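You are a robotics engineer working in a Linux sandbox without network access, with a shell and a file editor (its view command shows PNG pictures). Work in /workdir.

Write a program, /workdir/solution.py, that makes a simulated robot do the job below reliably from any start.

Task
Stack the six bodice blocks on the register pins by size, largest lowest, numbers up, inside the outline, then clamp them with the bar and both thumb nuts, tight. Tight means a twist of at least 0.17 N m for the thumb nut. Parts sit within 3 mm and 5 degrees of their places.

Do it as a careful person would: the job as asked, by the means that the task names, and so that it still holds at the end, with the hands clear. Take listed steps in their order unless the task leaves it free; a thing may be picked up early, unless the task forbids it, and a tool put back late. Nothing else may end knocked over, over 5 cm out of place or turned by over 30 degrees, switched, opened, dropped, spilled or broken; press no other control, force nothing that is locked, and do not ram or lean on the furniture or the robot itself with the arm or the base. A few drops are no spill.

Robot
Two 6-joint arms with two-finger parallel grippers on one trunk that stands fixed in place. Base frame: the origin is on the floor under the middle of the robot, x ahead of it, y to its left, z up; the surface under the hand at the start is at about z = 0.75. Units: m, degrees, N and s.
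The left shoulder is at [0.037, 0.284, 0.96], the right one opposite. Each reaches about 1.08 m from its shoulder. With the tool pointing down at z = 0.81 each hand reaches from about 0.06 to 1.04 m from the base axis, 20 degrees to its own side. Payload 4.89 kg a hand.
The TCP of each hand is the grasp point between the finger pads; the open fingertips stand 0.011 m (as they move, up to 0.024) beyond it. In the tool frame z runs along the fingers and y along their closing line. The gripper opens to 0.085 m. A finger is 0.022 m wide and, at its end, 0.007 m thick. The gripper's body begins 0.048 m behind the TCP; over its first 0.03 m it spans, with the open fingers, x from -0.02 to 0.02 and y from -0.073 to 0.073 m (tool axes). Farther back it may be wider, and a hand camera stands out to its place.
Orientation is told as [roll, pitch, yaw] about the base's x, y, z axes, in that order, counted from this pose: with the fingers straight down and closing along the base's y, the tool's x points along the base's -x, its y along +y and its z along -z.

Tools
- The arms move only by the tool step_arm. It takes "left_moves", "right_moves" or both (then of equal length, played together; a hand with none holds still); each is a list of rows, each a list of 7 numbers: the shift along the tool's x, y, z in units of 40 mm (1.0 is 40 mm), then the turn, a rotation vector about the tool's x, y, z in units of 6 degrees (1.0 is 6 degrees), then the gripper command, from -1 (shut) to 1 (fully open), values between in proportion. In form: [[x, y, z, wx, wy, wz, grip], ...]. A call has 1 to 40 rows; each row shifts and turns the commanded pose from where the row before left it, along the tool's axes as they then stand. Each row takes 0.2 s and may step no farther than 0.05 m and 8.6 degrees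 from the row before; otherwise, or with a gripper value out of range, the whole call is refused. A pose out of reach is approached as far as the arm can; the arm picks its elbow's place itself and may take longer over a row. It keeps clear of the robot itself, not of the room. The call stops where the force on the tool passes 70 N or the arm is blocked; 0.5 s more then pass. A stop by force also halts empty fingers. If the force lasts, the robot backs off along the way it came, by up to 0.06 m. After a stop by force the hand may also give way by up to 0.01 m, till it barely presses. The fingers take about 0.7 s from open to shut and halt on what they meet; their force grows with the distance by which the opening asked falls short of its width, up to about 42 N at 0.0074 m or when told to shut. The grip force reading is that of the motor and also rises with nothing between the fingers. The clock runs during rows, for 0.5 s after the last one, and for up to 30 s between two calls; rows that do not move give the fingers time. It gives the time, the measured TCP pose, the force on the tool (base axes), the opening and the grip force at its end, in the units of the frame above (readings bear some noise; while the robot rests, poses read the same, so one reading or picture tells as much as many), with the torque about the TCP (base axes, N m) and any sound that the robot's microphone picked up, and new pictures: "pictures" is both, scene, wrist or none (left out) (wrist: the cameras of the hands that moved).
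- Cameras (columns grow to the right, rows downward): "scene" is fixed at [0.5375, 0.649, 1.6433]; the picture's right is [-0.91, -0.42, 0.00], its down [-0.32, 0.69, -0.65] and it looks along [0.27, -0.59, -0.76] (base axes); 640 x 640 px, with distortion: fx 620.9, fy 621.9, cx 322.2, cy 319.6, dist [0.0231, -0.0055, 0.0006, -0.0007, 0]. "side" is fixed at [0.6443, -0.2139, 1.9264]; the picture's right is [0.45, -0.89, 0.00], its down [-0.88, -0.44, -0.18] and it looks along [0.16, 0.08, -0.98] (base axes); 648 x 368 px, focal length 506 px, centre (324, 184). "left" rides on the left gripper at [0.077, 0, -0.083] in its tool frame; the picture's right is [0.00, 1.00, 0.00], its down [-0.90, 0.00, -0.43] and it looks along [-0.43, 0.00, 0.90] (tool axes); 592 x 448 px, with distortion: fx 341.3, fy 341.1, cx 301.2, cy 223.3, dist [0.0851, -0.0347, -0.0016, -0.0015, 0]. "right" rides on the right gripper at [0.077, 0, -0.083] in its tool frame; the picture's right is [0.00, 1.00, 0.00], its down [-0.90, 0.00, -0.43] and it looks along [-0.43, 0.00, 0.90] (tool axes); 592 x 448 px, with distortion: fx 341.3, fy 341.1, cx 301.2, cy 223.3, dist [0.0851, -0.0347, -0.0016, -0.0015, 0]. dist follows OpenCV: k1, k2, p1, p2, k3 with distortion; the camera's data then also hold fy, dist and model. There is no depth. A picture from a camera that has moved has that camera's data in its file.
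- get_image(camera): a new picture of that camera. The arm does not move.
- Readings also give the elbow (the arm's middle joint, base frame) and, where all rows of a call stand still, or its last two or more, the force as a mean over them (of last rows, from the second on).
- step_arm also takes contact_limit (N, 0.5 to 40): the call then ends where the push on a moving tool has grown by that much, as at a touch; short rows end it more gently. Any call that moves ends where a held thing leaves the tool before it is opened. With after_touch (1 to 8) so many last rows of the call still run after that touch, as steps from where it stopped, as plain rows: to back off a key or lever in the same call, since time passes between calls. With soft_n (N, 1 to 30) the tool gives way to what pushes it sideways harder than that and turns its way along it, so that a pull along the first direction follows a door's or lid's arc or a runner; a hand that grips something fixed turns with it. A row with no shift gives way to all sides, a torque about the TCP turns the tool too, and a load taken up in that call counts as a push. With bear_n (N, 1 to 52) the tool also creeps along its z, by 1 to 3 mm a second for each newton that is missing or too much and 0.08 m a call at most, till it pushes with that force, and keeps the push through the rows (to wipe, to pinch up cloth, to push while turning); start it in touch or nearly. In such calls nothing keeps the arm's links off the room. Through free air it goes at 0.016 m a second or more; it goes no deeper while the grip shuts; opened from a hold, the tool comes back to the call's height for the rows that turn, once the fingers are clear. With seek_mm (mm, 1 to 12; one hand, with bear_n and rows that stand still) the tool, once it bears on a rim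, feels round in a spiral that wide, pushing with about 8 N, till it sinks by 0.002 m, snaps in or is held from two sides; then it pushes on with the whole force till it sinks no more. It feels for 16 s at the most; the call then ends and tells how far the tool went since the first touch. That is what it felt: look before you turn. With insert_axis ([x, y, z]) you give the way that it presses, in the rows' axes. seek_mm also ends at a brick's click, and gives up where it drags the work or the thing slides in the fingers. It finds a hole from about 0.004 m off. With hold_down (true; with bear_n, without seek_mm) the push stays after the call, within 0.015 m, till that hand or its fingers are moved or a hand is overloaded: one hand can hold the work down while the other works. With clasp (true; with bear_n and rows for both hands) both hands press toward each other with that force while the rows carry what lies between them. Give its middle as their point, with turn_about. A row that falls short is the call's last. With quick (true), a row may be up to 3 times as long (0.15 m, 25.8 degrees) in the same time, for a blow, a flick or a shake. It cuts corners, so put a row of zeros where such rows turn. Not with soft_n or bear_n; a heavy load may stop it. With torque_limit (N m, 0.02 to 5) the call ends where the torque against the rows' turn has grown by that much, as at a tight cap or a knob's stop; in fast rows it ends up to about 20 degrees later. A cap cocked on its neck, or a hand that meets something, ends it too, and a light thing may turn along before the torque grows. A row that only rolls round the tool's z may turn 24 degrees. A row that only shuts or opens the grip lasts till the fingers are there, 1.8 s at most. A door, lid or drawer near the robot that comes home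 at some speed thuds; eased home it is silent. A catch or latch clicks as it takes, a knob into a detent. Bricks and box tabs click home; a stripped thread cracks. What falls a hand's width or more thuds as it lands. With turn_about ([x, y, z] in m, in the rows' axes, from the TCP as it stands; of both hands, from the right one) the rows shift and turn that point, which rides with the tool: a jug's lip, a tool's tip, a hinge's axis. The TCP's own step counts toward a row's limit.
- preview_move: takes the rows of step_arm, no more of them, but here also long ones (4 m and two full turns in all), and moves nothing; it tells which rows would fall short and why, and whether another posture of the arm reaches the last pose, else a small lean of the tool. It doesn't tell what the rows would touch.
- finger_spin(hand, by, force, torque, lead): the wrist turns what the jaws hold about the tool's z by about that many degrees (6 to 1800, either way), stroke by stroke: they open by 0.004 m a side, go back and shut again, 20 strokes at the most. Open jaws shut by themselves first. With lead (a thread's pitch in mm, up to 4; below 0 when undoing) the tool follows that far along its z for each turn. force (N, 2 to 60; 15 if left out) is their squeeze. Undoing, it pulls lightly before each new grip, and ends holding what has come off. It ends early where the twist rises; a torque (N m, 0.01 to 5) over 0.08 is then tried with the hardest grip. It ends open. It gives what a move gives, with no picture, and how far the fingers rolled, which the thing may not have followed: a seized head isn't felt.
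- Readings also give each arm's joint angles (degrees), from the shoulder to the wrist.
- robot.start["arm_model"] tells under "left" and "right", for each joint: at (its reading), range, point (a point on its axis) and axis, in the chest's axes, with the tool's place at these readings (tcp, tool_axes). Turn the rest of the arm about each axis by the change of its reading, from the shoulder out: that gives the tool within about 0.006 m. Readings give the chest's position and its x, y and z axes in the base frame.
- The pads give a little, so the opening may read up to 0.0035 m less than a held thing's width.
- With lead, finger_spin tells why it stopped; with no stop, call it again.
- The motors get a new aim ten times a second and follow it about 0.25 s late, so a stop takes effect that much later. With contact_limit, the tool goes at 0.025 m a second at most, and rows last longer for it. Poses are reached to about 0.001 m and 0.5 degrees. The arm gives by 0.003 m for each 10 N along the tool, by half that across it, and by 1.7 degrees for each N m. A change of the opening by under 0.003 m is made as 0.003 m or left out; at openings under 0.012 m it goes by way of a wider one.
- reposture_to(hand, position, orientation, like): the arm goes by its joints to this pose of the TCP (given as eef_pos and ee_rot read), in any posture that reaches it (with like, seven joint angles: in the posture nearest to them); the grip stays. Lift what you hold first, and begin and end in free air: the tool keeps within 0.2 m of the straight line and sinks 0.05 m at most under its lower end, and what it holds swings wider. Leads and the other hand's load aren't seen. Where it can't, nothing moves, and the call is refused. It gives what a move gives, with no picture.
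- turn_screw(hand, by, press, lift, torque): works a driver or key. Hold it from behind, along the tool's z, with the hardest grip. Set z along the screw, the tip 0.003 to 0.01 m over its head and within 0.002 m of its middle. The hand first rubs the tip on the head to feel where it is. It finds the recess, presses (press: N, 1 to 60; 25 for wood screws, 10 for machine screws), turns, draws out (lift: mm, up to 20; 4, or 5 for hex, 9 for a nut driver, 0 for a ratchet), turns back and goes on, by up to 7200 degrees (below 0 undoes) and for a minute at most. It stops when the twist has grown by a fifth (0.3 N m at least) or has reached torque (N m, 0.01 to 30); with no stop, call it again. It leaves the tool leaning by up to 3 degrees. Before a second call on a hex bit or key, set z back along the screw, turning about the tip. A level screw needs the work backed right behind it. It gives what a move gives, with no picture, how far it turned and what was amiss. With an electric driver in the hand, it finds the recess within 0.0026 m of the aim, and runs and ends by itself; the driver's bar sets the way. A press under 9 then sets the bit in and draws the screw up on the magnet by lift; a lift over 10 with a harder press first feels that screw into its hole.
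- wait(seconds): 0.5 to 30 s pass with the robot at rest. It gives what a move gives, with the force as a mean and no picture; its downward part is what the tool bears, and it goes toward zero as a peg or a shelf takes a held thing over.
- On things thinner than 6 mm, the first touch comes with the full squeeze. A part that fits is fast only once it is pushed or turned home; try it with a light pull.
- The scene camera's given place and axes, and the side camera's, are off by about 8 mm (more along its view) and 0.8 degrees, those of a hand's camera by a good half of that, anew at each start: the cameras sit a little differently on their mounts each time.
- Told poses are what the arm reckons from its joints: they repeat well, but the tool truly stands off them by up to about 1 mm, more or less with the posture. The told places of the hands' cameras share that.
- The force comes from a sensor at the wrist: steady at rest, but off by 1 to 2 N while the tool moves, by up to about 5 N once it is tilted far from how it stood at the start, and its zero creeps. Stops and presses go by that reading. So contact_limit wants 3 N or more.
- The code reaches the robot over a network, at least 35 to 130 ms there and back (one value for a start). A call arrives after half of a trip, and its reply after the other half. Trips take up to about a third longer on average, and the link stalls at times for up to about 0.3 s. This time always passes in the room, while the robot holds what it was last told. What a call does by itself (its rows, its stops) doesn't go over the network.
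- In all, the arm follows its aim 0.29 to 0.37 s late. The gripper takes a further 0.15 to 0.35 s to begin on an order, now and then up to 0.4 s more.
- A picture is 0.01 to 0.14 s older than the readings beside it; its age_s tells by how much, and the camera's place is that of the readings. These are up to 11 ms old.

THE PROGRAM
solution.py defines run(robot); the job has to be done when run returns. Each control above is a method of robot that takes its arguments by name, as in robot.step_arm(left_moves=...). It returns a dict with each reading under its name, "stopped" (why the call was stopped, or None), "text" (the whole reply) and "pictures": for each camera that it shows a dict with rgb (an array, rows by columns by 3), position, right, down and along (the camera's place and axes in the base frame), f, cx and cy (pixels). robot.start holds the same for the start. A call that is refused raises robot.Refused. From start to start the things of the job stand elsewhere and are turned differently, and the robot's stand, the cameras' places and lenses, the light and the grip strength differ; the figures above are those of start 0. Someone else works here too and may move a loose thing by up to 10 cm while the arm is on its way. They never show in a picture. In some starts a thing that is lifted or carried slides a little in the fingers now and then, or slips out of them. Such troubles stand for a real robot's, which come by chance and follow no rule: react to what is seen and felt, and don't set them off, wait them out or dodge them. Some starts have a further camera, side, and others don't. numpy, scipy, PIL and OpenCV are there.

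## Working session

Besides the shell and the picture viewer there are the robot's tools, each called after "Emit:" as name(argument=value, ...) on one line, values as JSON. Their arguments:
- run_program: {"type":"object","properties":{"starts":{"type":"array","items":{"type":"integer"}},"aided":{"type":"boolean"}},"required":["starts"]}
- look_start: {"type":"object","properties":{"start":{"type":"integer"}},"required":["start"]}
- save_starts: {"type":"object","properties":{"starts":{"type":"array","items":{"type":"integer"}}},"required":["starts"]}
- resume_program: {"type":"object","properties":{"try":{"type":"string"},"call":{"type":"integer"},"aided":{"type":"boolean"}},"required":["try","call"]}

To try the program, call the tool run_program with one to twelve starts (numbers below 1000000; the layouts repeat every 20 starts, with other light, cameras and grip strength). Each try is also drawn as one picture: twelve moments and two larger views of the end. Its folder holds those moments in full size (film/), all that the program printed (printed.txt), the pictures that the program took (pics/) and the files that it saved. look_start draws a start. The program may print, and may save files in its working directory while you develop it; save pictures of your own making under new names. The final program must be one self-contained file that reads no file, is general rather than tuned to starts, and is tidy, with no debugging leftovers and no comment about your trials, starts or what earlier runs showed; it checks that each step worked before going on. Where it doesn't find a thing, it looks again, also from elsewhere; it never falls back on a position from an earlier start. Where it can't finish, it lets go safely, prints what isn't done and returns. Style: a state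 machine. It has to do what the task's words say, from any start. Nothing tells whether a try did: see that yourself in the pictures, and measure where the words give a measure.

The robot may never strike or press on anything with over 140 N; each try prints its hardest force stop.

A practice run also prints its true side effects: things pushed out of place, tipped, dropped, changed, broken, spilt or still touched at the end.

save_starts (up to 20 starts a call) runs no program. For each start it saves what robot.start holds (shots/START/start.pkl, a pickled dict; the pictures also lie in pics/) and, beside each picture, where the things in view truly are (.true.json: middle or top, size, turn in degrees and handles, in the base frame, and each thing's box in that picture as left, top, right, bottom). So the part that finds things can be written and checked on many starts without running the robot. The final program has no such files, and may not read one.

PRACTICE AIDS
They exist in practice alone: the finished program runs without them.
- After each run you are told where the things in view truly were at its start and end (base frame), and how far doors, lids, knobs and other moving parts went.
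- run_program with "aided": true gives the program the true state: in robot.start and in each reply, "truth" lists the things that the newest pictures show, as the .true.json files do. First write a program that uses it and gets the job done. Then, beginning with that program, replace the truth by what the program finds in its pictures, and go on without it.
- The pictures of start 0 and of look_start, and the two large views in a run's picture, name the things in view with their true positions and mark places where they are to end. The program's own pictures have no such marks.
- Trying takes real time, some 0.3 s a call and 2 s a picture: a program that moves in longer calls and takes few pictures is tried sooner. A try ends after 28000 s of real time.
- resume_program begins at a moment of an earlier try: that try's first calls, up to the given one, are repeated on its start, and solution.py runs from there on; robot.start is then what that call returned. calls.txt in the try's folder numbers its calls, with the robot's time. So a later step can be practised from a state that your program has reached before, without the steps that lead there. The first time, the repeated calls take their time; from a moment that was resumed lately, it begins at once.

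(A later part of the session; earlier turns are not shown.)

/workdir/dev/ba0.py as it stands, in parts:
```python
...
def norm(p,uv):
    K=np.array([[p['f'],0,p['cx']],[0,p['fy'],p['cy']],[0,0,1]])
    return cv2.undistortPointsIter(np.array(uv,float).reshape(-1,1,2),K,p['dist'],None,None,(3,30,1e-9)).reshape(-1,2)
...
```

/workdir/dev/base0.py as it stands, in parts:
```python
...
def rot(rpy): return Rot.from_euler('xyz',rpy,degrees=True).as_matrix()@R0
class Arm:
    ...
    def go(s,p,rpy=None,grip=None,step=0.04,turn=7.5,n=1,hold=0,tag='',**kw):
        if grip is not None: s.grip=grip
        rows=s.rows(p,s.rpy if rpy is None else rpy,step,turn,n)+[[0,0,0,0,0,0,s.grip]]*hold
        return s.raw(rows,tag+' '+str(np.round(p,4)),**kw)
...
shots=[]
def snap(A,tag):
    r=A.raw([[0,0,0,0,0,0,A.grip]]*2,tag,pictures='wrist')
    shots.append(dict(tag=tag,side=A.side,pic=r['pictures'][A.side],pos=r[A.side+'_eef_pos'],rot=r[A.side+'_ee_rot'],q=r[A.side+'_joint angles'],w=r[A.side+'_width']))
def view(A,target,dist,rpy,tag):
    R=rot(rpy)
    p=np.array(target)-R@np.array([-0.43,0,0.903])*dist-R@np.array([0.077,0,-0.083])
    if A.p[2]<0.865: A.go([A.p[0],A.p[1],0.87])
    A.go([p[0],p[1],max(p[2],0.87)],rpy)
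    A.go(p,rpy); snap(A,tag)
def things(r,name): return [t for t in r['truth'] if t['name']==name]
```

```bash
cd /workdir; grep -E '^(rest|touch)' runs/006_start0/printed.txt | cut -c1-150;  sed -n '50,78p' runs/006_start0/printed.txt | cut -c1-190; cat > dev/mont.py <<'E'
import sys,pickle,cv2,numpy as np
S=pickle.load(open(sys.argv[1],'rb')); sel=eval(sys.argv[2]) if len(sys.argv)>2 else range(len(S))
ims=[]
for i in sel:
    im=S[i]['pic']['rgb'][...,::-1].copy(); cv2.putText(im,f"{i} {S[i]['tag']}",(5,20),0,0.7,(255,0,255),2); ims.append(im)
while len(ims)%3: ims.append(ims[0]*0)
cv2.imwrite('v/a.png',np.vstack([np.hstack(ims[i:i+3]) for i in range(0,len(ims),3)]))
E
python3 dev/mont.py runs/006_start0/shots.pkl "[9,10,11,12,13,15,16,17,18]"
```

```text
touch [0.755 0.4   0.765] l t 9.9 [0.7553, 0.4, 0.7699] [0.0, 0.0, 0.0] F [0.1, 0.1, 0.9] T [-0.01, 0.0, 0.01] w 0.0853 0.1 stopped in row 24 (left ha
rest l t 11.0 [0.7553, 0.4, 0.7699] [0.0, 0.0, 0.0] F [0.2, 0.2, 0.3] T [-0.02, 0.03, 0.02] w 0.0853 0.4 None
touch [0.755 0.4   0.765] l t 19.2 [0.755, 0.4, 0.7751] [0.0, 0.0, 0.0] F [-0.1, 0.1, 1.1] T [-0.01, 0.0, 0.02] w 0.0703 0.0 stopped in row 18 (left h
rest l t 20.2 [0.755, 0.4, 0.7751] [0.0, 0.0, 0.0] F [0.0, -0.1, 0.4] T [0.0, 0.01, 0.01] w 0.0703 0.0 None
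touch [0.755 0.4   0.765] l t 28.0 [0.7547, 0.3998, 0.7779] [0.0, 0.0, 0.0] F [-0.1, -0.2, 0.5] T [0.04, -0.01, 0.0] w 0.0605 0.1 stopped in row 16 (l
rest l t 29.0 [0.7547, 0.3998, 0.7779] [0.0, 0.0, 0.0] F [-0.2, -0.1, 0.3] T [0.02, -0.03, 0.01] w 0.0605 0.1 None
touch [0.755 0.4   0.765] l t 36.2 [0.7548, 0.4, 0.7806] [0.0, 0.0, 0.0] F [-0.2, -0.3, 0.7] T [0.04, 0.02, 0.01] w 0.0451 0.0 stopped in row 13 (left
rest l t 37.3 [0.7548, 0.4, 0.7806] [0.0, 0.0, 0.0] F [0.3, 0.1, 0.1] T [-0.01, 0.06, 0.01] w 0.0451 0.0 None
touch [0.755 0.4   0.765] l t 44.1 [0.7548, 0.3998, 0.7823] [0.0, 0.0, 0.0] F [0.1, -0.3, 0.6] T [0.04, 0.01, 0.01] w 0.0323 0.1 stopped in row 11 (le
rest l t 45.1 [0.7548, 0.3999, 0.7823] [0.0, 0.0, 0.0] F [0.1, -0.2, 0.3] T [0.02, 0.03, 0.0] w 0.0323 0.0 None
touch [0.755 0.4   0.765] l t 51.8 [0.7554, 0.4001, 0.7827] [0.0, 0.0, 0.0] F [0.0, -0.2, 1.0] T [0.02, -0.01, 0.01] w 0.0244 0.1 stopped in row 10 (l
rest l t 52.9 [0.7554, 0.4002, 0.7827] [0.0, 0.0, 0.0] F [0.0, -0.1, 0.4] T [0.02, 0.01, 0.01] w 0.0244 0.0 None
touch [0.755 0.4   0.765] l t 60.0 [0.7552, 0.4005, 0.7831] [0.0, 0.0, 0.0] F [-0.1, -0.1, 0.9] T [0.0, 0.02, 0.0] w 0.0164 0.1 stopped in row 11 (lef
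rest l t 61.0 [0.7552, 0.4005, 0.7832] [0.0, 0.0, 0.0] F [0.0, 0.0, 0.4] T [-0.01, 0.02, 0.0] w 0.0164 0.1 None
touch [0.755 0.4   0.765] l t 67.9 [0.7555, 0.4002, 0.7827] [0.0, 0.0, 0.0] F [0.4, 0.1, 1.0] T [-0.02, 0.01, -0.01] w 0.0 32.0 stopped in row 11 (lef
rest l t 68.9 [0.7555, 0.4002, 0.7827] [0.0, 0.0, 0.0] F [0.1, 0.0, 0.5] T [0.01, -0.03, 0.0] w 0.0 30.3 None
 [0.755 0.4   0.83 ] l t 72.3 [0.7551, 0.4, 0.8301] [0.0, -0.2, 0.0] F [0.0, 0.3, -0.3] T [-0.03, -0.01, 0.0] w 0.0853 0.1 None
 [0.8561 0.3206 0.83  ] l t 73.8 [0.856, 0.3201, 0.83] [0.1, 0.3, -1.5] F [0.0, 0.1, 0.0] T [-0.03, 0.01, 0.0] w 0.0853 0.1 None
jaw 0.0720 l t 75.0 [0.856, 0.32, 0.8298] [0.1, 0.3, -1.5] F [0.1, 0.1, -0.5] T [0.0, 0.04, 0.03] w 0.0725 0.2 None
 [0.8561 0.3206 0.7877] l t 76.3 [0.8561, 0.3212, 0.7872] [-0.1, 0.0, -1.9] F [0.0, -0.2, 0.1] T [0.02, 0.0, 0.01] w 0.0725 0.1 None
 [0.8561 0.3206 0.7877] l t 77.3 [0.8565, 0.3203, 0.7873] [-0.1, 0.0, -1.9] F [0.1, 0.0, -0.2] T [-0.01, 0.02, 0.01] w 0.0725 0.1 None
pre l t 78.4 [0.8565, 0.3203, 0.7874] [-0.1, 0.0, -1.9] F [0.1, 0.0, -0.2] T [0.0, 0.01, 0.01] w 0.0725 0.0 None
jaw 0.0000 l t 80.5 [0.8565, 0.3203, 0.7878] [-0.1, 0.0, -1.7] F [0.0, 0.2, 0.0] T [-0.04, 0.01, 0.0] w 0.0601 42.0 None
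grip l t 81.5 [0.8565, 0.3203, 0.7878] [-0.1, 0.0, -1.7] F [-0.1, 0.2, 0.0] T [-0.05, 0.01, 0.0] w 0.0601 41.9 None
 [0.8565 0.3203 0.8578] l t 82.6 [0.8562, 0.3204, 0.8575] [-0.1, 0.1, -1.7] F [0.1, 0.0, -1.1] T [0.0, 0.02, -0.01] w 0.0601 40.9 None
held l t 83.7 [0.8564, 0.3204, 0.8577] [-0.1, 0.0, -1.7] F [0.4, -0.1, -0.8] T [0.0, 0.05, 0.0] w 0.0601 41.5 None
 [0.8506 0.0913 0.857 ] l t 86.4 [0.8509, 0.0915, 0.8568] [-0.2, -0.2, -3.1] F [0.1, 0.1, -0.2] T [-0.01, 0.01, 0.0] w 0.0601 41.4 None
 [0.8506 0.0913 0.8445] l t 87.6 [0.8509, 0.0917, 0.8442] [0.3, 0.0, -3.6] F [0.1, -0.1, -0.3] T [0.01, 0.02, 0.01] w 0.0601 41.7 None
 [0.8506 0.0913 0.8445] l t 88.7 [0.8498, 0.0914, 0.8455] [0.3, 0.0, -3.6] F [0.3, -0.1, -0.7] T [0.02, 0.04, 0.01] w 0.0601 41.7 None
over l t 89.7 [0.8499, 0.0915, 0.8454] [0.3, 0.0, -3.6] F [0.3, -0.3, -0.5] T [0.05, 0.04, 0.01] w 0.0601 41.5 None
down [0.8506 0.0913 0.775 ] l t 94.9 [0.8508, 0.091, 0.7869] [0.2, 0.0, -3.6] F [0.4, 0.5, 1.1] T [-0.08, 0.02, 0.02] w 0.0601 41.2 stopped in row 23 (left hand): the force on the tool chang
down l t 96.8 [0.85, 0.0908, 0.787] [0.3, 0.0, -3.6] F [1.3, 0.5, 0.2] T [-0.01, -0.01, 0.01] w 0.0601 40.9 None
jaw 0.0720 l t 98.3 [0.8501, 0.0908, 0.786] [0.3, 0.0, -3.6] F [0.4, 0.2, 0.2] T [-0.03, 0.05, 0.01] w 0.0729 0.0 None
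 [0.8501 0.0908 0.876 ] l t 99.5 [0.8498, 0.0909, 0.8761] [0.3, -0.1, -3.6] F [0.1, 0.1, -0.6] T [-0.01, 0.02, 0.0] w 0.0729 0.1 None
after l t 100.6 [0.8499, 0.0909, 0.8762] [0.3, 0.0, -3.6] F [0.1, 0.2, -0.6] T [-0.03, 0.02, 0.0] w 0.0729 0.0 None
 [0.7163 0.1078 0.86  ] l t 103.8 [0.7164, 0.1074, 0.8599] [0.0, 0.0, 90.3] F [0.4, -0.3, -0.2] T [0.05, 0.07, 0.01] w 0.0729 0.2 None
jaw 0.0400 l t 105.3 [0.7162, 0.1074, 0.8596] [0.1, 0.0, 90.3] F [0.5, 0.0, -0.1] T [0.0, 0.09, 0.01] w 0.0397 0.1 None
 [0.7163 0.1078 0.7775] l t 106.8 [0.7166, 0.1073, 0.7777] [0.1, 0.2, 89.9] F [0.1, 0.0, 0.4] T [0.0, 0.02, 0.01] w 0.0397 0.0 None
 [0.7163 0.1078 0.7775] l t 107.8 [0.7163, 0.1083, 0.7776] [0.1, 0.2, 89.9] F [0.4, 0.0, 0.3] T [0.0, 0.07, 0.01] w 0.0397 0.1 None
nutpre l t 108.9 [0.7162, 0.1082, 0.7776] [0.1, 0.2, 89.9] F [0.4, -0.1, 0.2] T [0.0, 0.07, 0.01] w 0.0397 0.1 None
jaw 0.0000 l t 110.3 [0.7162, 0.1082, 0.7776] [0.1, 0.3, 89.9] F [0.1, 0.0, 0.4] T [0.0, 0.05, 0.01] w 0.0239 41.6 None
 [0.7162 0.1082 0.8576] l t 111.4 [0.7157, 0.1075, 0.8572] [0.2, 0.2, 89.9] F [0.3, 0.0, -0.9] T [0.01, 0.04, 0.0] w 0.0239 41.7 None
nutheld l t 112.5 [0.7159, 0.1074, 0.8573] [0.1, 0.2, 89.9] F [0.3, -0.3, -0.7] T [0.06, 0.04, 0.0] w 0.0239 41.6 None
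 [0.8062 0.1041 0.857 ] l t 115.5 [0.8056, 0.1042, 0.8578] [0.1, -0.1, 0.0] F [-0.1, 0.3, -0.3] T [-0.04, -0.02, -0.01] w 0.0239 42.0 None
 [0.8062 0.1041 0.851 ] l t 116.6 [0.8067, 0.1041, 0.8508] [0.2, -0.2, 0.2] F [0.2, 0.0, -0.4] T [-0.01, 0.01, 0.0] w 0.0239 42.2 None
```

View /workdir/v/a.png

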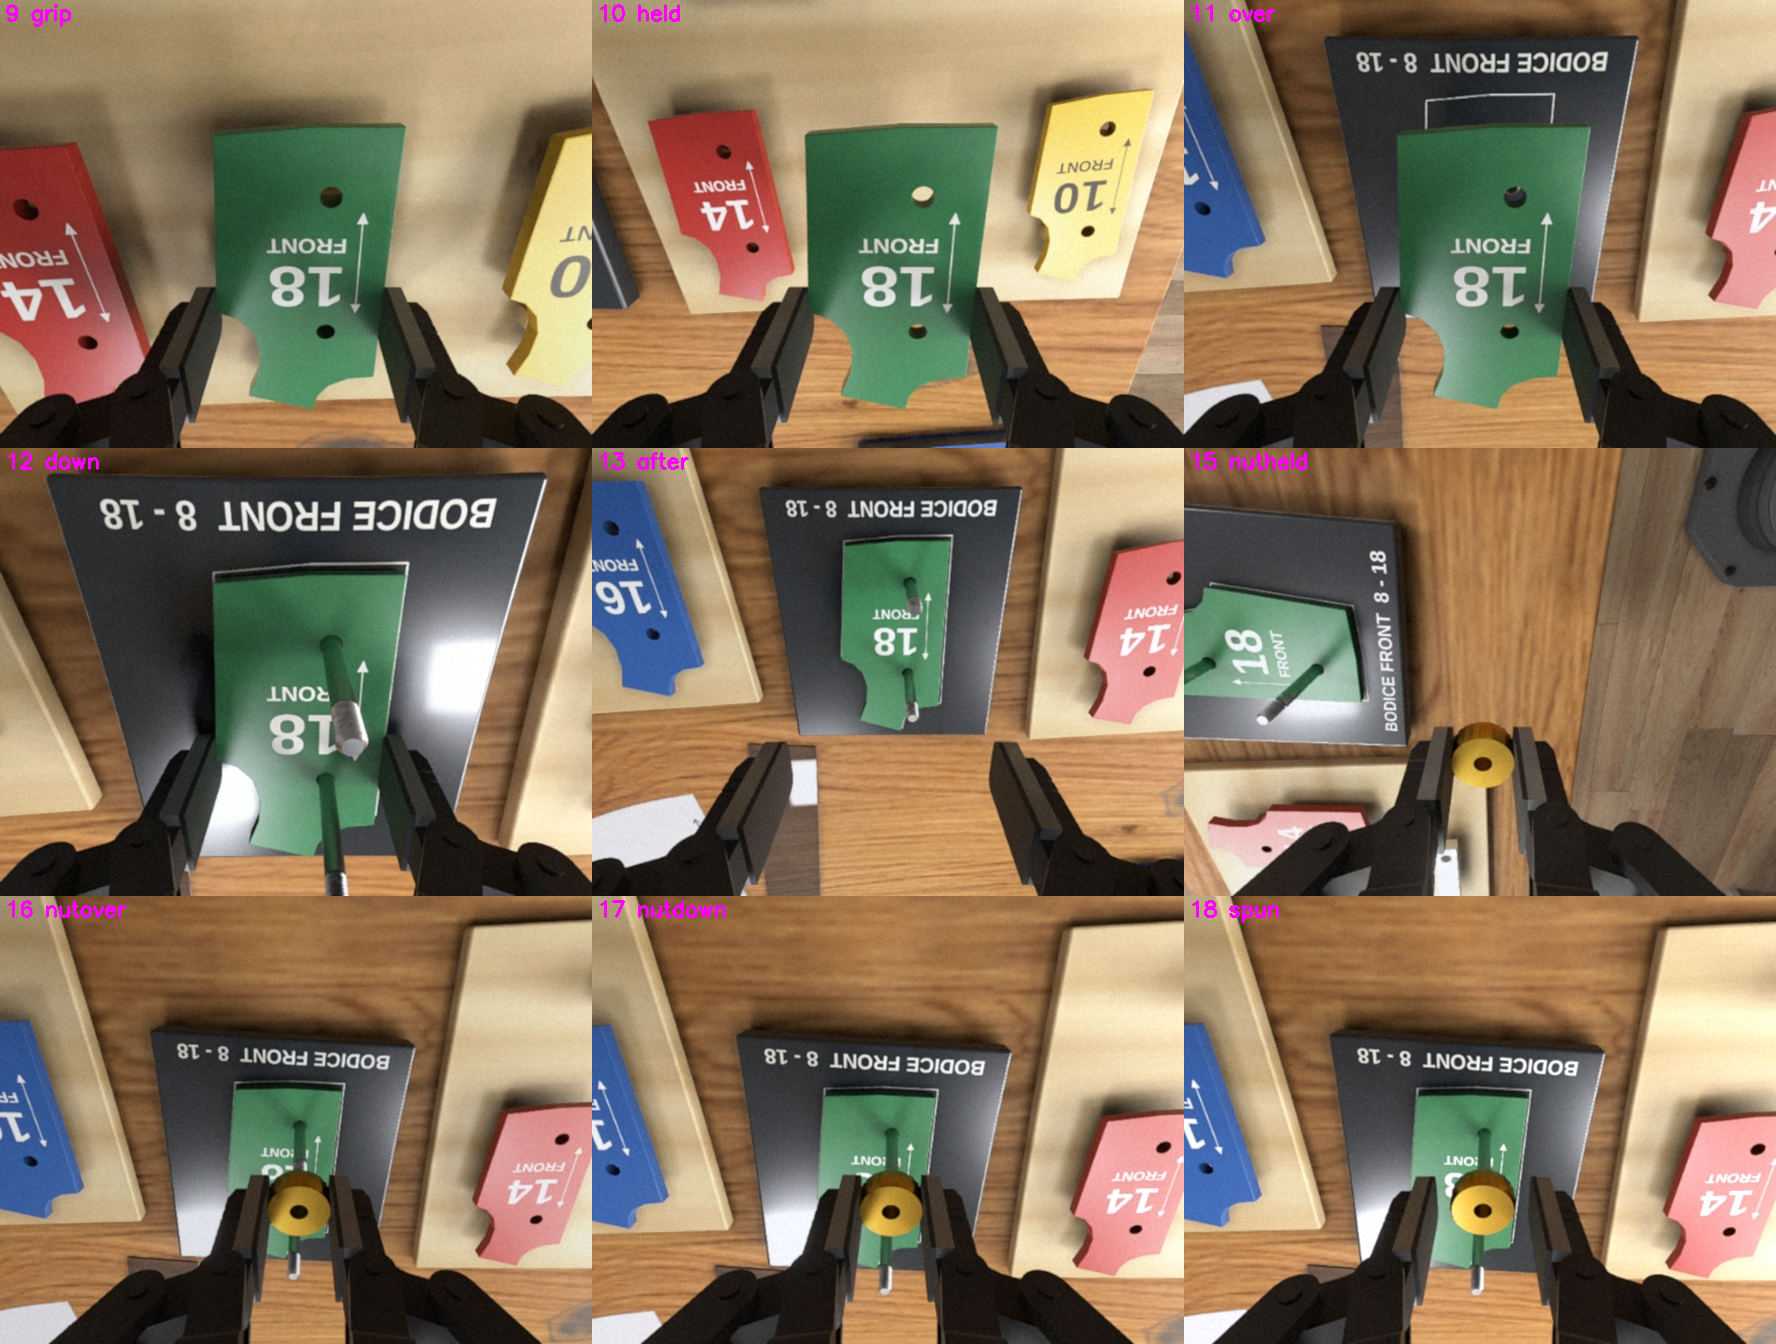

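```bash
cd /workdir; df -h . | tail -1; cat dev/base0.py > solution.py; cat >> solution.py <<'E'
def camview(A,cam,rpy,tag):
    p=np.array(cam)-rot(rpy)@np.array([0.077,0,-0.083])
    A.go(p,rpy); snap(A,tag)
def run(robot):
    L=Arm(robot,'left',True); R=Arm(robot,'right',True)
    truth=list(robot.start['truth'])
    R.go([0.5,-0.5,1.05],[0,0,0])
    CAL=([0,0,0],[0,22,60],[0,0,120],[0,-15,60],[20,0,0],[0,22,-60],[0,0,-120],[0,-15,-50],[-20,0,0])
    for rpy in CAL:
        R_=rot(rpy); p=np.array([0.76,0.27,0.76])-R_@np.array([-0.43,0,0.903])*0.23-R_@np.array([0.077,0,-0.083])
        L.go(p,rpy); snap(L,'cal')
    for x,y in ((0.76,0.48),(0.6,0.48),(0.6,0.25),(0.76,0.25),(0.76,0.04),(0.6,0.04),(0.6,-0.14),(0.68,-0.12)):
        camview(L,[x,y,1.06],[0,15 if x!=0.68 else 5,0],'survey')
    nuts=things(robot.start,'thumb nut')
    for n in nuts:
        for rpy in ([0,5,0],[0,0,100],[0,0,-100]):
            view(L,n['centre'],0.175,rpy,'nut'); shots[-1]['nut']=n
    L.go([*L.p[:2],0.95]);L.go([0.5,0.5,1.05],[0,0,0])
    for rpy in CAL:
        R_=rot(rpy); p=np.array([0.76,-0.1,0.76])-R_@np.array([-0.43,0,0.903])*0.23-R_@np.array([0.077,0,-0.083])
        R.go(p,rpy); snap(R,'cal')
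    for s in shots: s['pic']['rgb']=cv2.imencode('.png',s['pic']['rgb'])[1]
    pickle.dump(dict(shots=shots,truth=truth,model=robot.start['arm_model']),open('data.pkl','wb'))
E
```

```text
/dev/vda        252G  1.7G   80G   3% /
```

Emit:
run_program(starts=[21,23,26,34,35,36], aided=true)

```text
start 21: the program ran to its end; ended at 142 s after 78 calls; force stops 0; side effects: none; picture: runs/007_start21/film.png
truly, at the start (base frame, m): register plate middle [0.829, 0.191, 0.785], turned -98.0 degrees; bodice block middle [0.872, 0.431, 0.77], turned -89.0 degrees; bodice block middle [0.829, 0.05, 0.77], turned -92.0 degrees; bodice block middle [0.878, 0.343, 0.77], turned -85.0 degrees; bodice block middle [0.827, -0.133, 0.77], turned -91.0 degrees; bodice block middle [0.861, 0.527, 0.77], turned -84.0 degrees; bodice block middle [0.826, -0.038, 0.77], turned -87.0 degrees; clamp bar middle [0.768, 0.384, 0.771], turned 4.0 degrees; thumb nut middle [0.707, 0.095, 0.766], turned 170.0 degrees; thumb nut middle [0.678, -0.025, 0.762], turned -92.0 degrees; bar parts board middle [0.84, 0.43, 0.758], turned -86.0 degrees; top rail middle [0.738, -0.325, 0.772], turned -90.0 degrees; binding reel middle [0.841, -0.242, 0.786], turned 0.0 degrees; binding reel middle [0.841, -0.296, 0.786], turned 0.0 degrees; nut parts board middle [0.798, -0.042, 0.758], turned -90.0 degrees
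truly, at the end (base frame, m): register plate middle [0.829, 0.191, 0.785], turned -98.0 degrees; bodice block middle [0.872, 0.431, 0.77], turned -89.0 degrees; bodice block middle [0.829, 0.05, 0.77], turned -92.0 degrees; bodice block middle [0.878, 0.343, 0.77], turned -85.0 degrees; bodice block middle [0.827, -0.133, 0.77], turned -91.0 degrees; bodice block middle [0.861, 0.527, 0.77], turned -84.0 degrees; bodice block middle [0.826, -0.038, 0.77], turned -87.0 degrees; clamp bar middle [0.768, 0.384, 0.771], turned 4.0 degrees; thumb nut middle [0.707, 0.095, 0.766], turned 170.0 degrees; thumb nut middle [0.678, -0.025, 0.762], turned -92.0 degrees; nut parts board middle [0.798, -0.042, 0.758], turned -90.0 degrees; binding reel middle [0.841, -0.242, 0.786], turned 0.0 degrees; binding reel middle [0.841, -0.296, 0.786], turned 0.0 degrees; top rail middle [0.738, -0.325, 0.772], turned -90.0 degrees; reel parts board middle [0.798, -0.35, 0.758], turned -90.0 degrees; binding reel middle [0.841, -0.35, 0.786], turned 0.0 degrees

start 23: the program ran to its end; ended at 141 s after 78 calls; force stops 0; side effects: none; picture: runs/007_start23/film.png
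truly, at the start (base frame, m): register plate middle [0.725, 0.135, 0.785], turned -89.0 degrees; bodice block middle [0.723, 0.368, 0.77], turned -94.0 degrees; bodice block middle [0.729, 0.0, 0.77], turned -92.0 degrees; bodice block middle [0.721, 0.28, 0.77], turned -90.0 degrees; bodice block middle [0.727, -0.184, 0.77], turned -91.0 degrees; bodice block middle [0.721, 0.465, 0.77], turned -89.0 degrees; bodice block middle [0.726, -0.088, 0.77], turned -87.0 degrees; clamp bar middle [0.615, 0.331, 0.771], turned -1.0 degrees; thumb nut middle [0.618, 0.018, 0.766], turned 165.0 degrees; thumb nut middle [0.584, -0.06, 0.76], turned -51.0 degrees; binding reel middle [0.741, -0.292, 0.786], turned 0.0 degrees; top rail middle [0.638, -0.375, 0.772], turned -90.0 degrees; binding reel middle [0.741, -0.346, 0.786], turned 0.0 degrees; binding reel middle [0.741, -0.4, 0.786], turned 0.0 degrees; reel parts board middle [0.698, -0.4, 0.758], turned -90.0 degrees; nut parts board middle [0.698, -0.092, 0.758], turned -90.0 degrees
truly, at the end (base frame, m): register plate middle [0.725, 0.135, 0.785], turned -89.0 degrees; bodice block middle [0.723, 0.368, 0.77], turned -94.0 degrees; bodice block middle [0.729, 0.0, 0.77], turned -92.0 degrees; bodice block middle [0.721, 0.28, 0.77], turned -90.0 degrees; bodice block middle [0.727, -0.184, 0.77], turned -91.0 degrees; bodice block middle [0.721, 0.465, 0.77], turned -89.0 degrees; bodice block middle [0.726, -0.088, 0.77], turned -87.0 degrees; clamp bar middle [0.615, 0.331, 0.771], turned -1.0 degrees; thumb nut middle [0.618, 0.018, 0.766], turned 165.0 degrees; thumb nut middle [0.584, -0.06, 0.76], turned -51.0 degrees; nut parts board middle [0.698, -0.092, 0.758], turned -90.0 degrees; binding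 reel middle [0.741, -0.292, 0.786], turned 0.0 degrees; binding reel middle [0.741, -0.346, 0.786], turned 0.0 degrees; back pattern piece middle [1.019, -0.08, 0.751], its own corners [[0.866, -0.026, 0.75], [0.932, -0.207, 0.75], [1.235, -0.038, 0.753], [1.235, -0.013, 0.753]], 100% lying open; top rail middle [0.638, -0.375, 0.772], turned -90.0 degrees; binding reel middle [0.741, -0.4, 0.786], turned 0.0 degrees

start 26: the program ran to its end; ended at 137 s after 78 calls; force stops 0; side effects: none; picture: runs/007_start26/film.png
truly, at the start (base frame, m): register plate middle [0.815, 0.093, 0.785], turned -92.0 degrees; bodice block middle [0.909, 0.329, 0.77], turned -92.0 degrees; bodice block middle [0.829, -0.05, 0.77], turned -92.0 degrees; bodice block middle [0.91, 0.241, 0.77], turned -88.0 degrees; bodice block middle [0.827, -0.234, 0.77], turned -91.0 degrees; bodice block middle [0.905, 0.426, 0.77], turned -87.0 degrees; bodice block middle [0.826, -0.138, 0.77], turned -87.0 degrees; clamp bar middle [0.803, 0.289, 0.771], turned 1.0 degrees; thumb nut middle [0.702, 0.006, 0.761], turned -158.0 degrees; thumb nut middle [0.723, -0.188, 0.766], turned 124.0 degrees; top rail middle [0.738, -0.425, 0.772], turned -90.0 degrees; binding reel middle [0.841, -0.342, 0.786], turned 0.0 degrees; binding reel middle [0.841, -0.396, 0.786], turned 0.0 degrees; binding reel middle [0.841, -0.45, 0.786], turned 0.0 degrees; reel parts board middle [0.798, -0.45, 0.758], turned -90.0 degrees; binding reel middle [0.841, -0.504, 0.786], turned 0.0 degrees
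truly, at the end (base frame, m): register plate middle [0.815, 0.093, 0.785], turned -92.0 degrees; bodice block middle [0.909, 0.329, 0.77], turned -92.0 degrees; bodice block middle [0.829, -0.05, 0.77], turned -92.0 degrees; bodice block middle [0.91, 0.241, 0.77], turned -88.0 degrees; bodice block middle [0.827, -0.234, 0.77], turned -91.0 degrees; bodice block middle [0.905, 0.426, 0.77], turned -87.0 degrees; bodice block middle [0.826, -0.138, 0.77], turned -87.0 degrees; clamp bar middle [0.803, 0.289, 0.771], turned 1.0 degrees; thumb nut middle [0.702, 0.006, 0.761], turned -158.0 degrees; thumb nut middle [0.723, -0.188, 0.766], turned 124.0 degrees; nut parts board middle [0.798, -0.142, 0.758], turned -90.0 degrees; binding reel middle [0.841, -0.342, 0.786], turned 0.0 degrees; binding reel middle [0.841, -0.396, 0.786], turned 0.0 degrees; top rail middle [0.738, -0.425, 0.772], turned -90.0 degrees; back pattern piece middle [1.119, -0.13, 0.751], its own corners [[0.966, -0.076, 0.75], [1.032, -0.257, 0.75], [1.335, -0.088, 0.753], [1.335, -0.063, 0.753]], 100% lying open; reel parts board middle [0.798, -0.45, 0.758], turned -90.0 degrees

start 34: the program ran to its end; ended at 135 s after 78 calls; force stops 0; side effects: none; picture: runs/007_start34/film.png
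truly, at the start (base frame, m): register plate middle [0.908, 0.192, 0.785], turned 87.0 degrees; bodice block middle [0.798, 0.443, 0.77], turned -93.0 degrees; bodice block middle [0.779, 0.05, 0.77], turned -92.0 degrees; bodice block middle [0.797, 0.354, 0.77], turned -89.0 degrees; bodice block middle [0.777, -0.134, 0.77], turned -91.0 degrees; bodice block middle [0.796, 0.539, 0.77], turned -88.0 degrees; bodice block middle [0.776, -0.038, 0.77], turned -87.0 degrees; clamp bar middle [0.691, 0.404, 0.771], turned 0.0 degrees; thumb nut middle [0.672, 0.043, 0.766], turned -90.0 degrees; thumb nut middle [0.62, 0.041, 0.757], turned -86.0 degrees; top rail middle [0.688, -0.325, 0.772], turned -90.0 degrees; binding reel middle [0.791, -0.242, 0.786], turned 0.0 degrees; binding reel middle [0.791, -0.296, 0.786], turned 0.0 degrees; binding reel middle [0.791, -0.35, 0.786], turned 0.0 degrees; reel parts board middle [0.748, -0.35, 0.758], turned -90.0 degrees; binding reel middle [0.791, -0.404, 0.786], turned 0.0 degrees
truly, at the end (base frame, m): register plate middle [0.908, 0.192, 0.785], turned 87.0 degrees; bodice block middle [0.798, 0.443, 0.77], turned -93.0 degrees; bodice block middle [0.779, 0.05, 0.77], turned -92.0 degrees; bodice block middle [0.797, 0.354, 0.77], turned -89.0 degrees; bodice block middle [0.777, -0.134, 0.77], turned -91.0 degrees; bodice block middle [0.796, 0.539, 0.77], turned -88.0 degrees; bodice block middle [0.776, -0.038, 0.77], turned -87.0 degrees; clamp bar middle [0.691, 0.404, 0.771], turned 0.0 degrees; thumb nut middle [0.672, 0.043, 0.766], turned -90.0 degrees; thumb nut middle [0.62, 0.041, 0.757], turned -86.0 degrees; nut parts board middle [0.748, -0.042, 0.758], turned -90.0 degrees; binding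 reel middle [0.791, -0.242, 0.786], turned 0.0 degrees; binding reel middle [0.791, -0.296, 0.786], turned 0.0 degrees; top rail middle [0.688, -0.325, 0.772], turned -90.0 degrees; binding reel middle [0.791, -0.35, 0.786], turned 0.0 degrees; reel parts board middle [0.748, -0.35, 0.758], turned -90.0 degrees

start 35: the program ran to its end; ended at 148 s after 78 calls; force stops 0; side effects: none; picture: runs/007_start35/film.png
truly, at the start (base frame, m): register plate middle [0.791, 0.238, 0.785], turned 86.0 degrees; bodice block middle [0.832, 0.467, 0.77], turned -95.0 degrees; bodice block middle [0.829, 0.1, 0.77], turned -92.0 degrees; bodice block middle [0.829, 0.378, 0.77], turned -91.0 degrees; bodice block middle [0.827, -0.084, 0.77], turned -91.0 degrees; bodice block middle [0.831, 0.563, 0.77], turned -90.0 degrees; bodice block middle [0.826, 0.012, 0.77], turned -87.0 degrees; clamp bar middle [0.724, 0.431, 0.771], turned -2.0 degrees; thumb nut middle [0.685, 0.033, 0.761], turned -69.0 degrees; thumb nut middle [0.741, -0.057, 0.766], turned -94.0 degrees; bar parts board middle [0.8, 0.469, 0.758], turned -92.0 degrees; top rail middle [0.738, -0.275, 0.772], turned -90.0 degrees; binding reel middle [0.841, -0.192, 0.786], turned 0.0 degrees; binding reel middle [0.841, -0.246, 0.786], turned 0.0 degrees; reel parts board middle [0.798, -0.3, 0.758], turned -90.0 degrees; binding reel middle [0.841, -0.3, 0.786], turned 0.0 degrees
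truly, at the end (base frame, m): register plate middle [0.791, 0.238, 0.785], turned 86.0 degrees; bodice block middle [0.832, 0.467, 0.77], turned -95.0 degrees; bodice block middle [0.829, 0.1, 0.77], turned -92.0 degrees; bodice block middle [0.829, 0.378, 0.77], turned -91.0 degrees; bodice block middle [0.827, -0.084, 0.77], turned -91.0 degrees; bodice block middle [0.831, 0.563, 0.77], turned -90.0 degrees; bodice block middle [0.826, 0.012, 0.77], turned -87.0 degrees; clamp bar middle [0.724, 0.431, 0.771], turned -2.0 degrees; thumb nut middle [0.685, 0.033, 0.761], turned -69.0 degrees; thumb nut middle [0.741, -0.057, 0.766], turned -94.0 degrees; nut parts board middle [0.798, 0.008, 0.758], turned -90.0 degrees; binding reel middle [0.841, -0.192, 0.786], turned 0.0 degrees; binding reel middle [0.841, -0.246, 0.786], turned 0.0 degrees; top rail middle [0.738, -0.275, 0.772], turned -90.0 degrees; reel parts board middle [0.798, -0.3, 0.758], turned -90.0 degrees; binding reel middle [0.841, -0.3, 0.786], turned 0.0 degrees

start 36: the program ran to its end; ended at 140 s after 78 calls; force stops 0; side effects: none; picture: runs/007_start36/film.png
truly, at the start (base frame, m): register plate middle [0.833, 0.248, 0.785], turned -92.0 degrees; bodice block middle [0.803, 0.481, 0.77], turned -93.0 degrees; bodice block middle [0.829, 0.1, 0.77], turned -92.0 degrees; bodice block middle [0.803, 0.392, 0.77], turned -89.0 degrees; bodice block middle [0.827, -0.084, 0.77], turned -91.0 degrees; bodice block middle [0.8, 0.577, 0.77], turned -88.0 degrees; bodice block middle [0.826, 0.012, 0.77], turned -87.0 degrees; clamp bar middle [0.696, 0.441, 0.771], turned 0.0 degrees; thumb nut middle [0.707, 0.156, 0.761], turned 160.0 degrees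; thumb nut middle [0.679, -0.028, 0.757], turned -99.0 degrees; top rail middle [0.738, -0.275, 0.772], turned -90.0 degrees; binding reel middle [0.841, -0.246, 0.786], turned 0.0 degrees; binding reel middle [0.841, -0.192, 0.786], turned 0.0 degrees; binding reel middle [0.841, -0.3, 0.786], turned 0.0 degrees; reel parts board middle [0.798, -0.3, 0.758], turned -90.0 degrees; binding reel middle [0.841, -0.354, 0.786], turned 0.0 degrees
truly, at the end (base frame, m): register plate middle [0.833, 0.248, 0.785], turned -92.0 degrees; bodice block middle [0.803, 0.481, 0.77], turned -93.0 degrees; bodice block middle [0.829, 0.1, 0.77], turned -92.0 degrees; bodice block middle [0.803, 0.392, 0.77], turned -89.0 degrees; bodice block middle [0.827, -0.084, 0.77], turned -91.0 degrees; bodice block middle [0.8, 0.577, 0.77], turned -88.0 degrees; bodice block middle [0.826, 0.012, 0.77], turned -87.0 degrees; clamp bar middle [0.696, 0.441, 0.771], turned 0.0 degrees; thumb nut middle [0.707, 0.156, 0.761], turned 160.0 degrees; thumb nut middle [0.679, -0.028, 0.757], turned -99.0 degrees; nut parts board middle [0.798, 0.008, 0.758], turned -90.0 degrees; binding reel middle [0.841, -0.192, 0.786], turned 0.0 degrees; binding reel middle [0.841, -0.246, 0.786], turned 0.0 degrees; top rail middle [0.738, -0.275, 0.772], turned -90.0 degrees; reel parts board middle [0.798, -0.3, 0.758], turned -90.0 degrees; binding reel middle [0.841, -0.3, 0.786], turned 0.0 degrees
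```

```bash
cd /workdir; ls runs; du -sh runs
```

```text
002_start0
003_start0
004_start0
005_start0
006_start0
007_start21
007_start23
007_start26
007_start34
007_start35
007_start36
330M	runs
```

```bash
cd /workdir; cat > dev/data.py <<'E'
import pickle,cv2,glob,numpy as np
np.set_printoptions(suppress=True,linewidth=160)
def load(d):
    D=pickle.load(open(d+'/data.pkl','rb'))
    for s in D['shots']: s['pic']['rgb']=cv2.imdecode(s['pic']['rgb'],1)
    return D
DIRS=sorted(d[:-9] for d in glob.glob('runs/*/data.pkl'))
def mont(ims,n,f='v/a.png',scale=1):
    ims=list(ims)
    while len(ims)%n: ims.append(ims[0]*0)
    im=np.vstack([np.hstack(ims[i:i+n]) for i in range(0,len(ims),n)])
    cv2.imwrite(f,cv2.resize(im,None,fx=scale,fy=scale,interpolation=cv2.INTER_AREA if scale<1 else cv2.INTER_CUBIC)[...,::-1])
E
python3 -c "
exec(open('dev/data.py').read())
ims=[];sv=[]
for d in DIRS:
    D=load(d); ims+=[s['pic']['rgb'][223-60:223+60,301-65:301+65] for s in D['shots'] if s['tag']=='nut']
    sv.append([s['pic']['rgb'] for s in D['shots'] if s['tag']=='survey'])
mont(ims,6,scale=2)
mont(sv[2]+sv[3][:4],4,'v/b.png',0.75)
"
```

```text
(no output)
```

View /workdir/v/a.png

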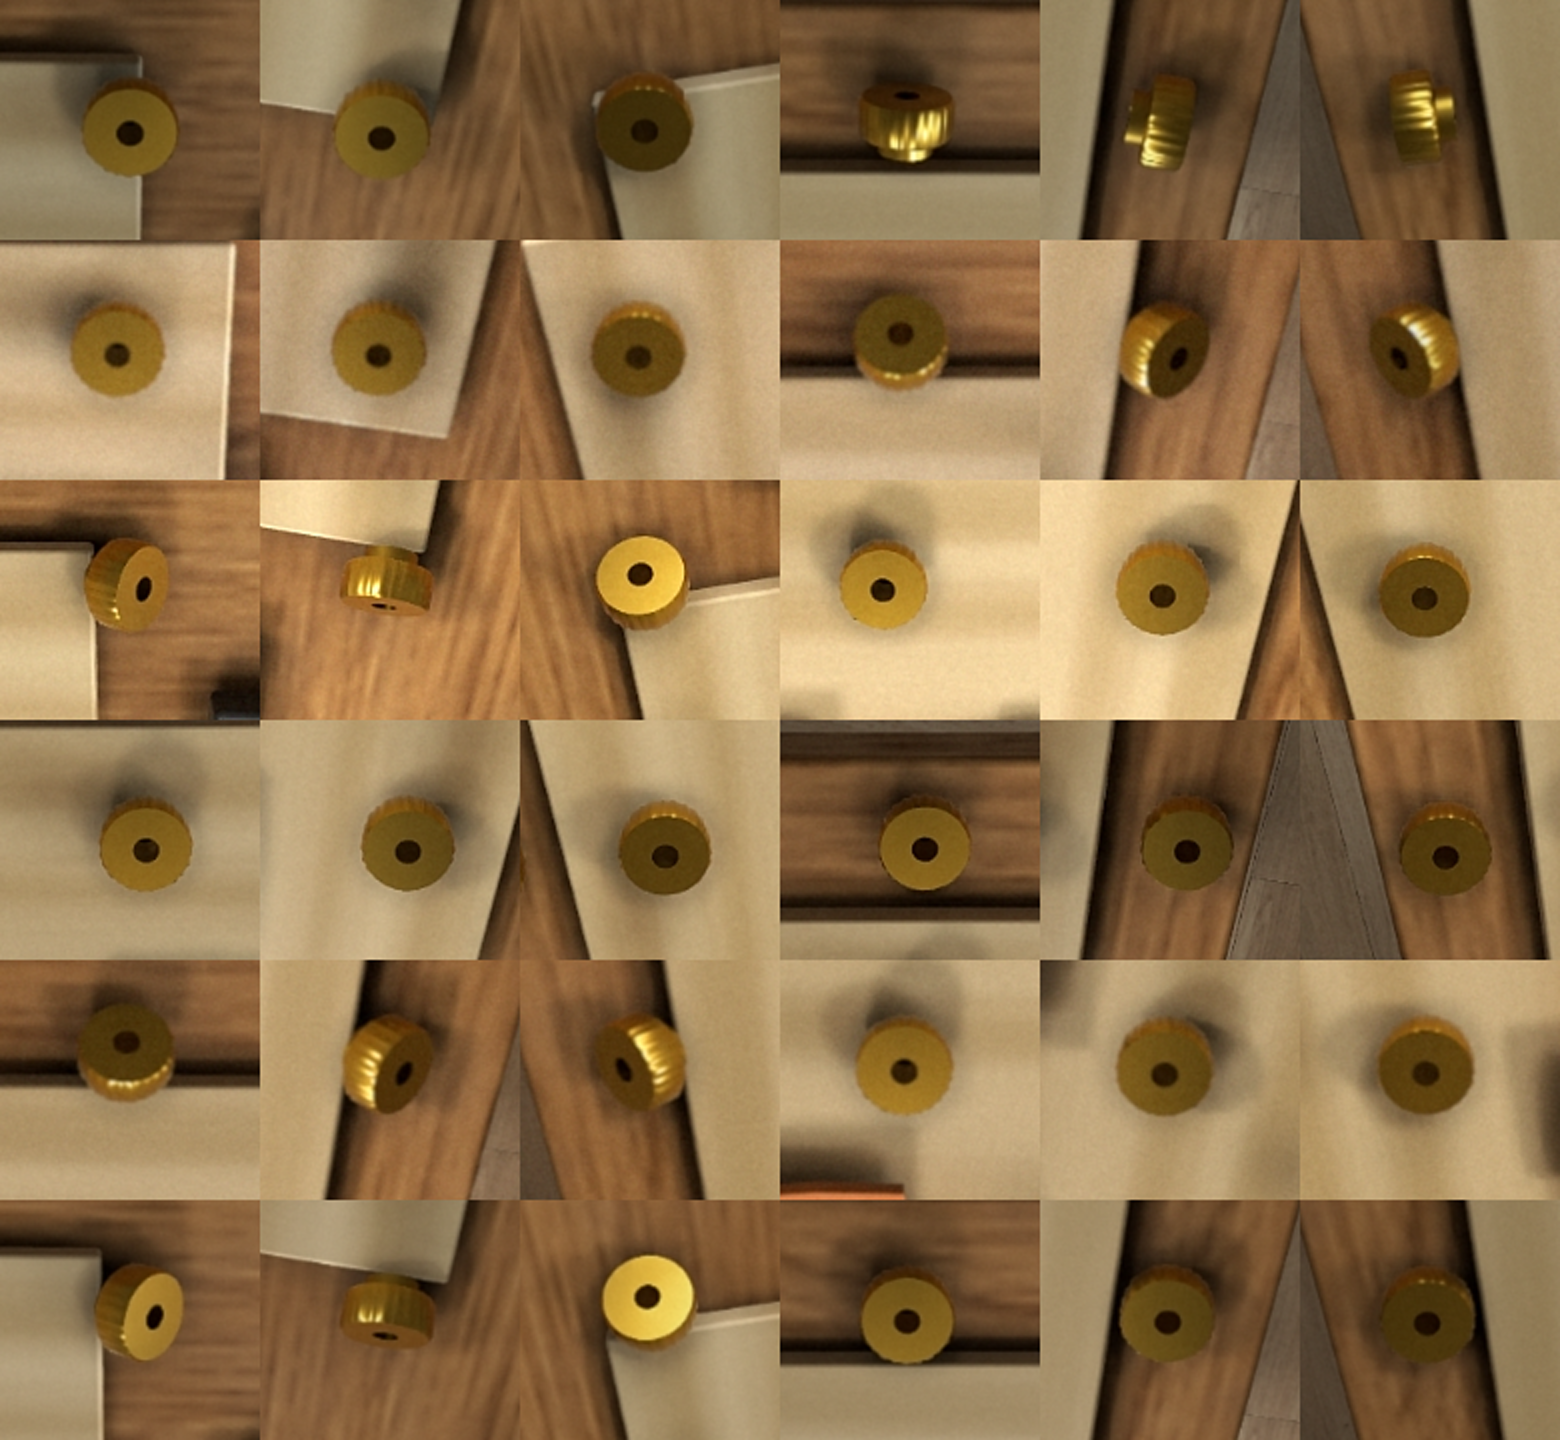

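View /workdir/v/b.png

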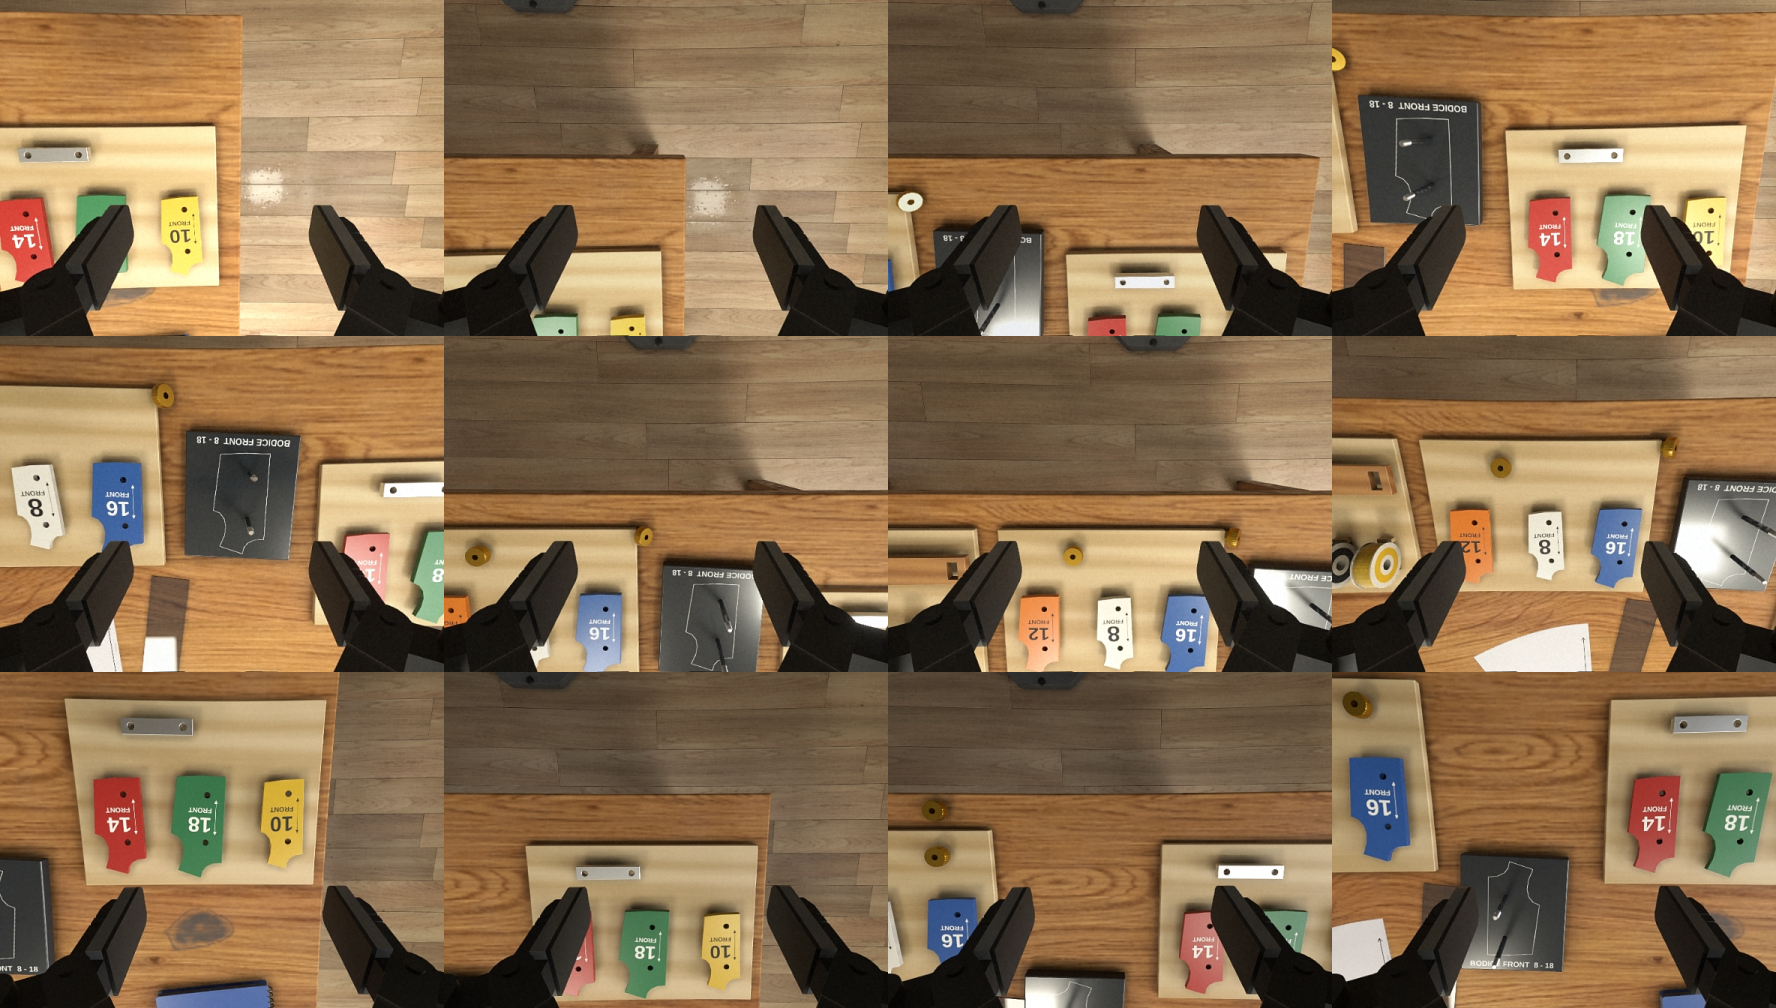

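```bash
cd /workdir; cat > dev/ik0.py <<'E'
import json,glob,pickle,numpy as np
exec(open('dev/base0.py').read())
def ik(side,p,R):
    # UR-like closed form: returns pan, elbow, wrist2, roll
    sg=1 if side=='left' else -1
    base=np.array([0.06,0.42*sg,0.96]); w=p-R[:,2]*0.2421-base
    r=np.hypot(*w[:2]); th=np.arctan2(w[1],w[0])+sg*np.arcsin(0.1337/r)
    e=np.array([np.cos(th),np.sin(th),0]); n=np.array([-e[1],e[0],0])
    a5=np.cross(R[:,2],n); a5/=np.linalg.norm(a5)   # wrist2 axis
    v=w-0.0997*a5; d=np.hypot(v@e,v[2]); c=(d*d-0.425**2-0.3922**2)/(2*0.425*0.3922)
    el=np.degrees(np.arccos(np.clip(c,-1,1)))
    q6=sg*np.degrees(np.arctan2(R[:,1]@-a5,-R[:,0]@a5))
    return -sg*np.degrees(th),el,q6
s=pickle.load(open('shots/0/start.pkl','rb'))
for k in('left','right'): print(ik(k,np.array(s[k+'_eef_pos']),rot([0,0,0])),s[k+'_joint angles'])
for i in range(20):
    th={}
    for f in glob.glob(f'shots/{i}/pics/*.true.json'):
        for t in json.load(open(f))['things']: th[(t['name'],tuple(t['centre']))]=t
    P=[t for t in th.values() if t['name']=='register plate'][0]
    B=sorted([t for t in th.values() if t['name']=='bodice block'],key=lambda t:-t['size'][1])
    def ok(side,c,yaw,pitch,off,zs):
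        a=np.radians(yaw[0]); R=rot([0,pitch,yaw[0]+90+yaw[1]])
        for z in zs:
            p=np.array([c[0]-np.sin(a)*off,c[1]+np.cos(a)*off,z])-R[:,2]*0.017
            q=ik(side,p,R)
            if q[1]<14 or abs(q[2])>170: return False
        return True
    out=[]
    for b in B:
        o=[]
        for side in('left','right'):
            for fl in (0,180):
                for pt in sorted(range(-45,46,3),key=abs):
                    if ok(side,b['centre'],(b['yaw'],fl),pt,0.007,(0.77,0.835)) and ok(side,P['centre'],(P['yaw'],fl),pt,0.014,(0.77,0.835)): o.append((abs(pt),f"{side[0]}{'R' if fl else ''}{pt}"));break
        out.append('/'.join(x[1] for x in sorted(o)[:2]) or '--')
    print(i,' '.join('%-12s'%x for x in out))
E
python3 dev/ik0.py
```

```text
(np.float64(9.821146036459174), np.float64(100.95311471644362), np.float64(9.821146036459174)) [9.8, 1.2, 0.0, 101.0, 102.2, 90.0, 9.8]
(np.float64(2.690120883439822), np.float64(85.51763739589802), np.float64(2.690120883439822)) [2.7, 12.2, 0.0, 85.6, 97.8, 90.0, 2.7]
0 l0           l0/r-9       l0/r-42      r-9/l-30     l0           l-9/r-9     
1 l0           l0/r-30      l0           l-12/r-30    l0           l0/r-30     
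2 l0           l0/lR0       l0/lR0       r0/l-6       l0           l0/lR0      
3 l0/lR0       l0/lR0       l0/r-21      l0/lR0       l0/lR0       l0/lR0      
4 l0           l0/r-15      l0           l-3/r-15     l0           l0/r-15     
5 l0           l0/r-15      l0           l0/r-15      l0           l0/r-15     
6 l0           l0/lR0       l0           r-6/l-36     l0           r-6/l-15    
7 l0/r-27      l0/lR0       l0/r0        l0/lR0       l0/lR0       l0/lR0      
8 l0           l0/lR0       l0/r-27      r0/l-18      l0           l0/lR0      
9 l0           l0/r-27      l0           l0/r-27      l0           l0/r-27     
10 l0           l0/r-15      l0           r-15/l-21    l0           l-6/r-15    
11 l0           l0/r-9       l0           l0/r-9       l0           l0/r-9      
12 l0/lR18      l0/lR0       l0/r-21      l0/lR0       l0/lR0       l0/lR0      
13 l0/lR0       l0/lR0       l0           l0/lR0       l0/lR0       l0/lR0      
14 lR0          lR0          --           lR3          lR0          lR0         
15 lR0          lR0          --           lR6          lR0          lR0         
16 l0           l0           l0           l-6          l0           l0          
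17 l0           l0/r0        l0/r-33      l0/r0        l0           l0/r0       
18 l0/lR0       l0/lR0       l0/r-42      r-6/l-12     l0/lR0       l0/lR0      
19 l0/lR0       l0/lR0       l0/r-21      r0/l-9       l0/lR0       l0/lR0      
```

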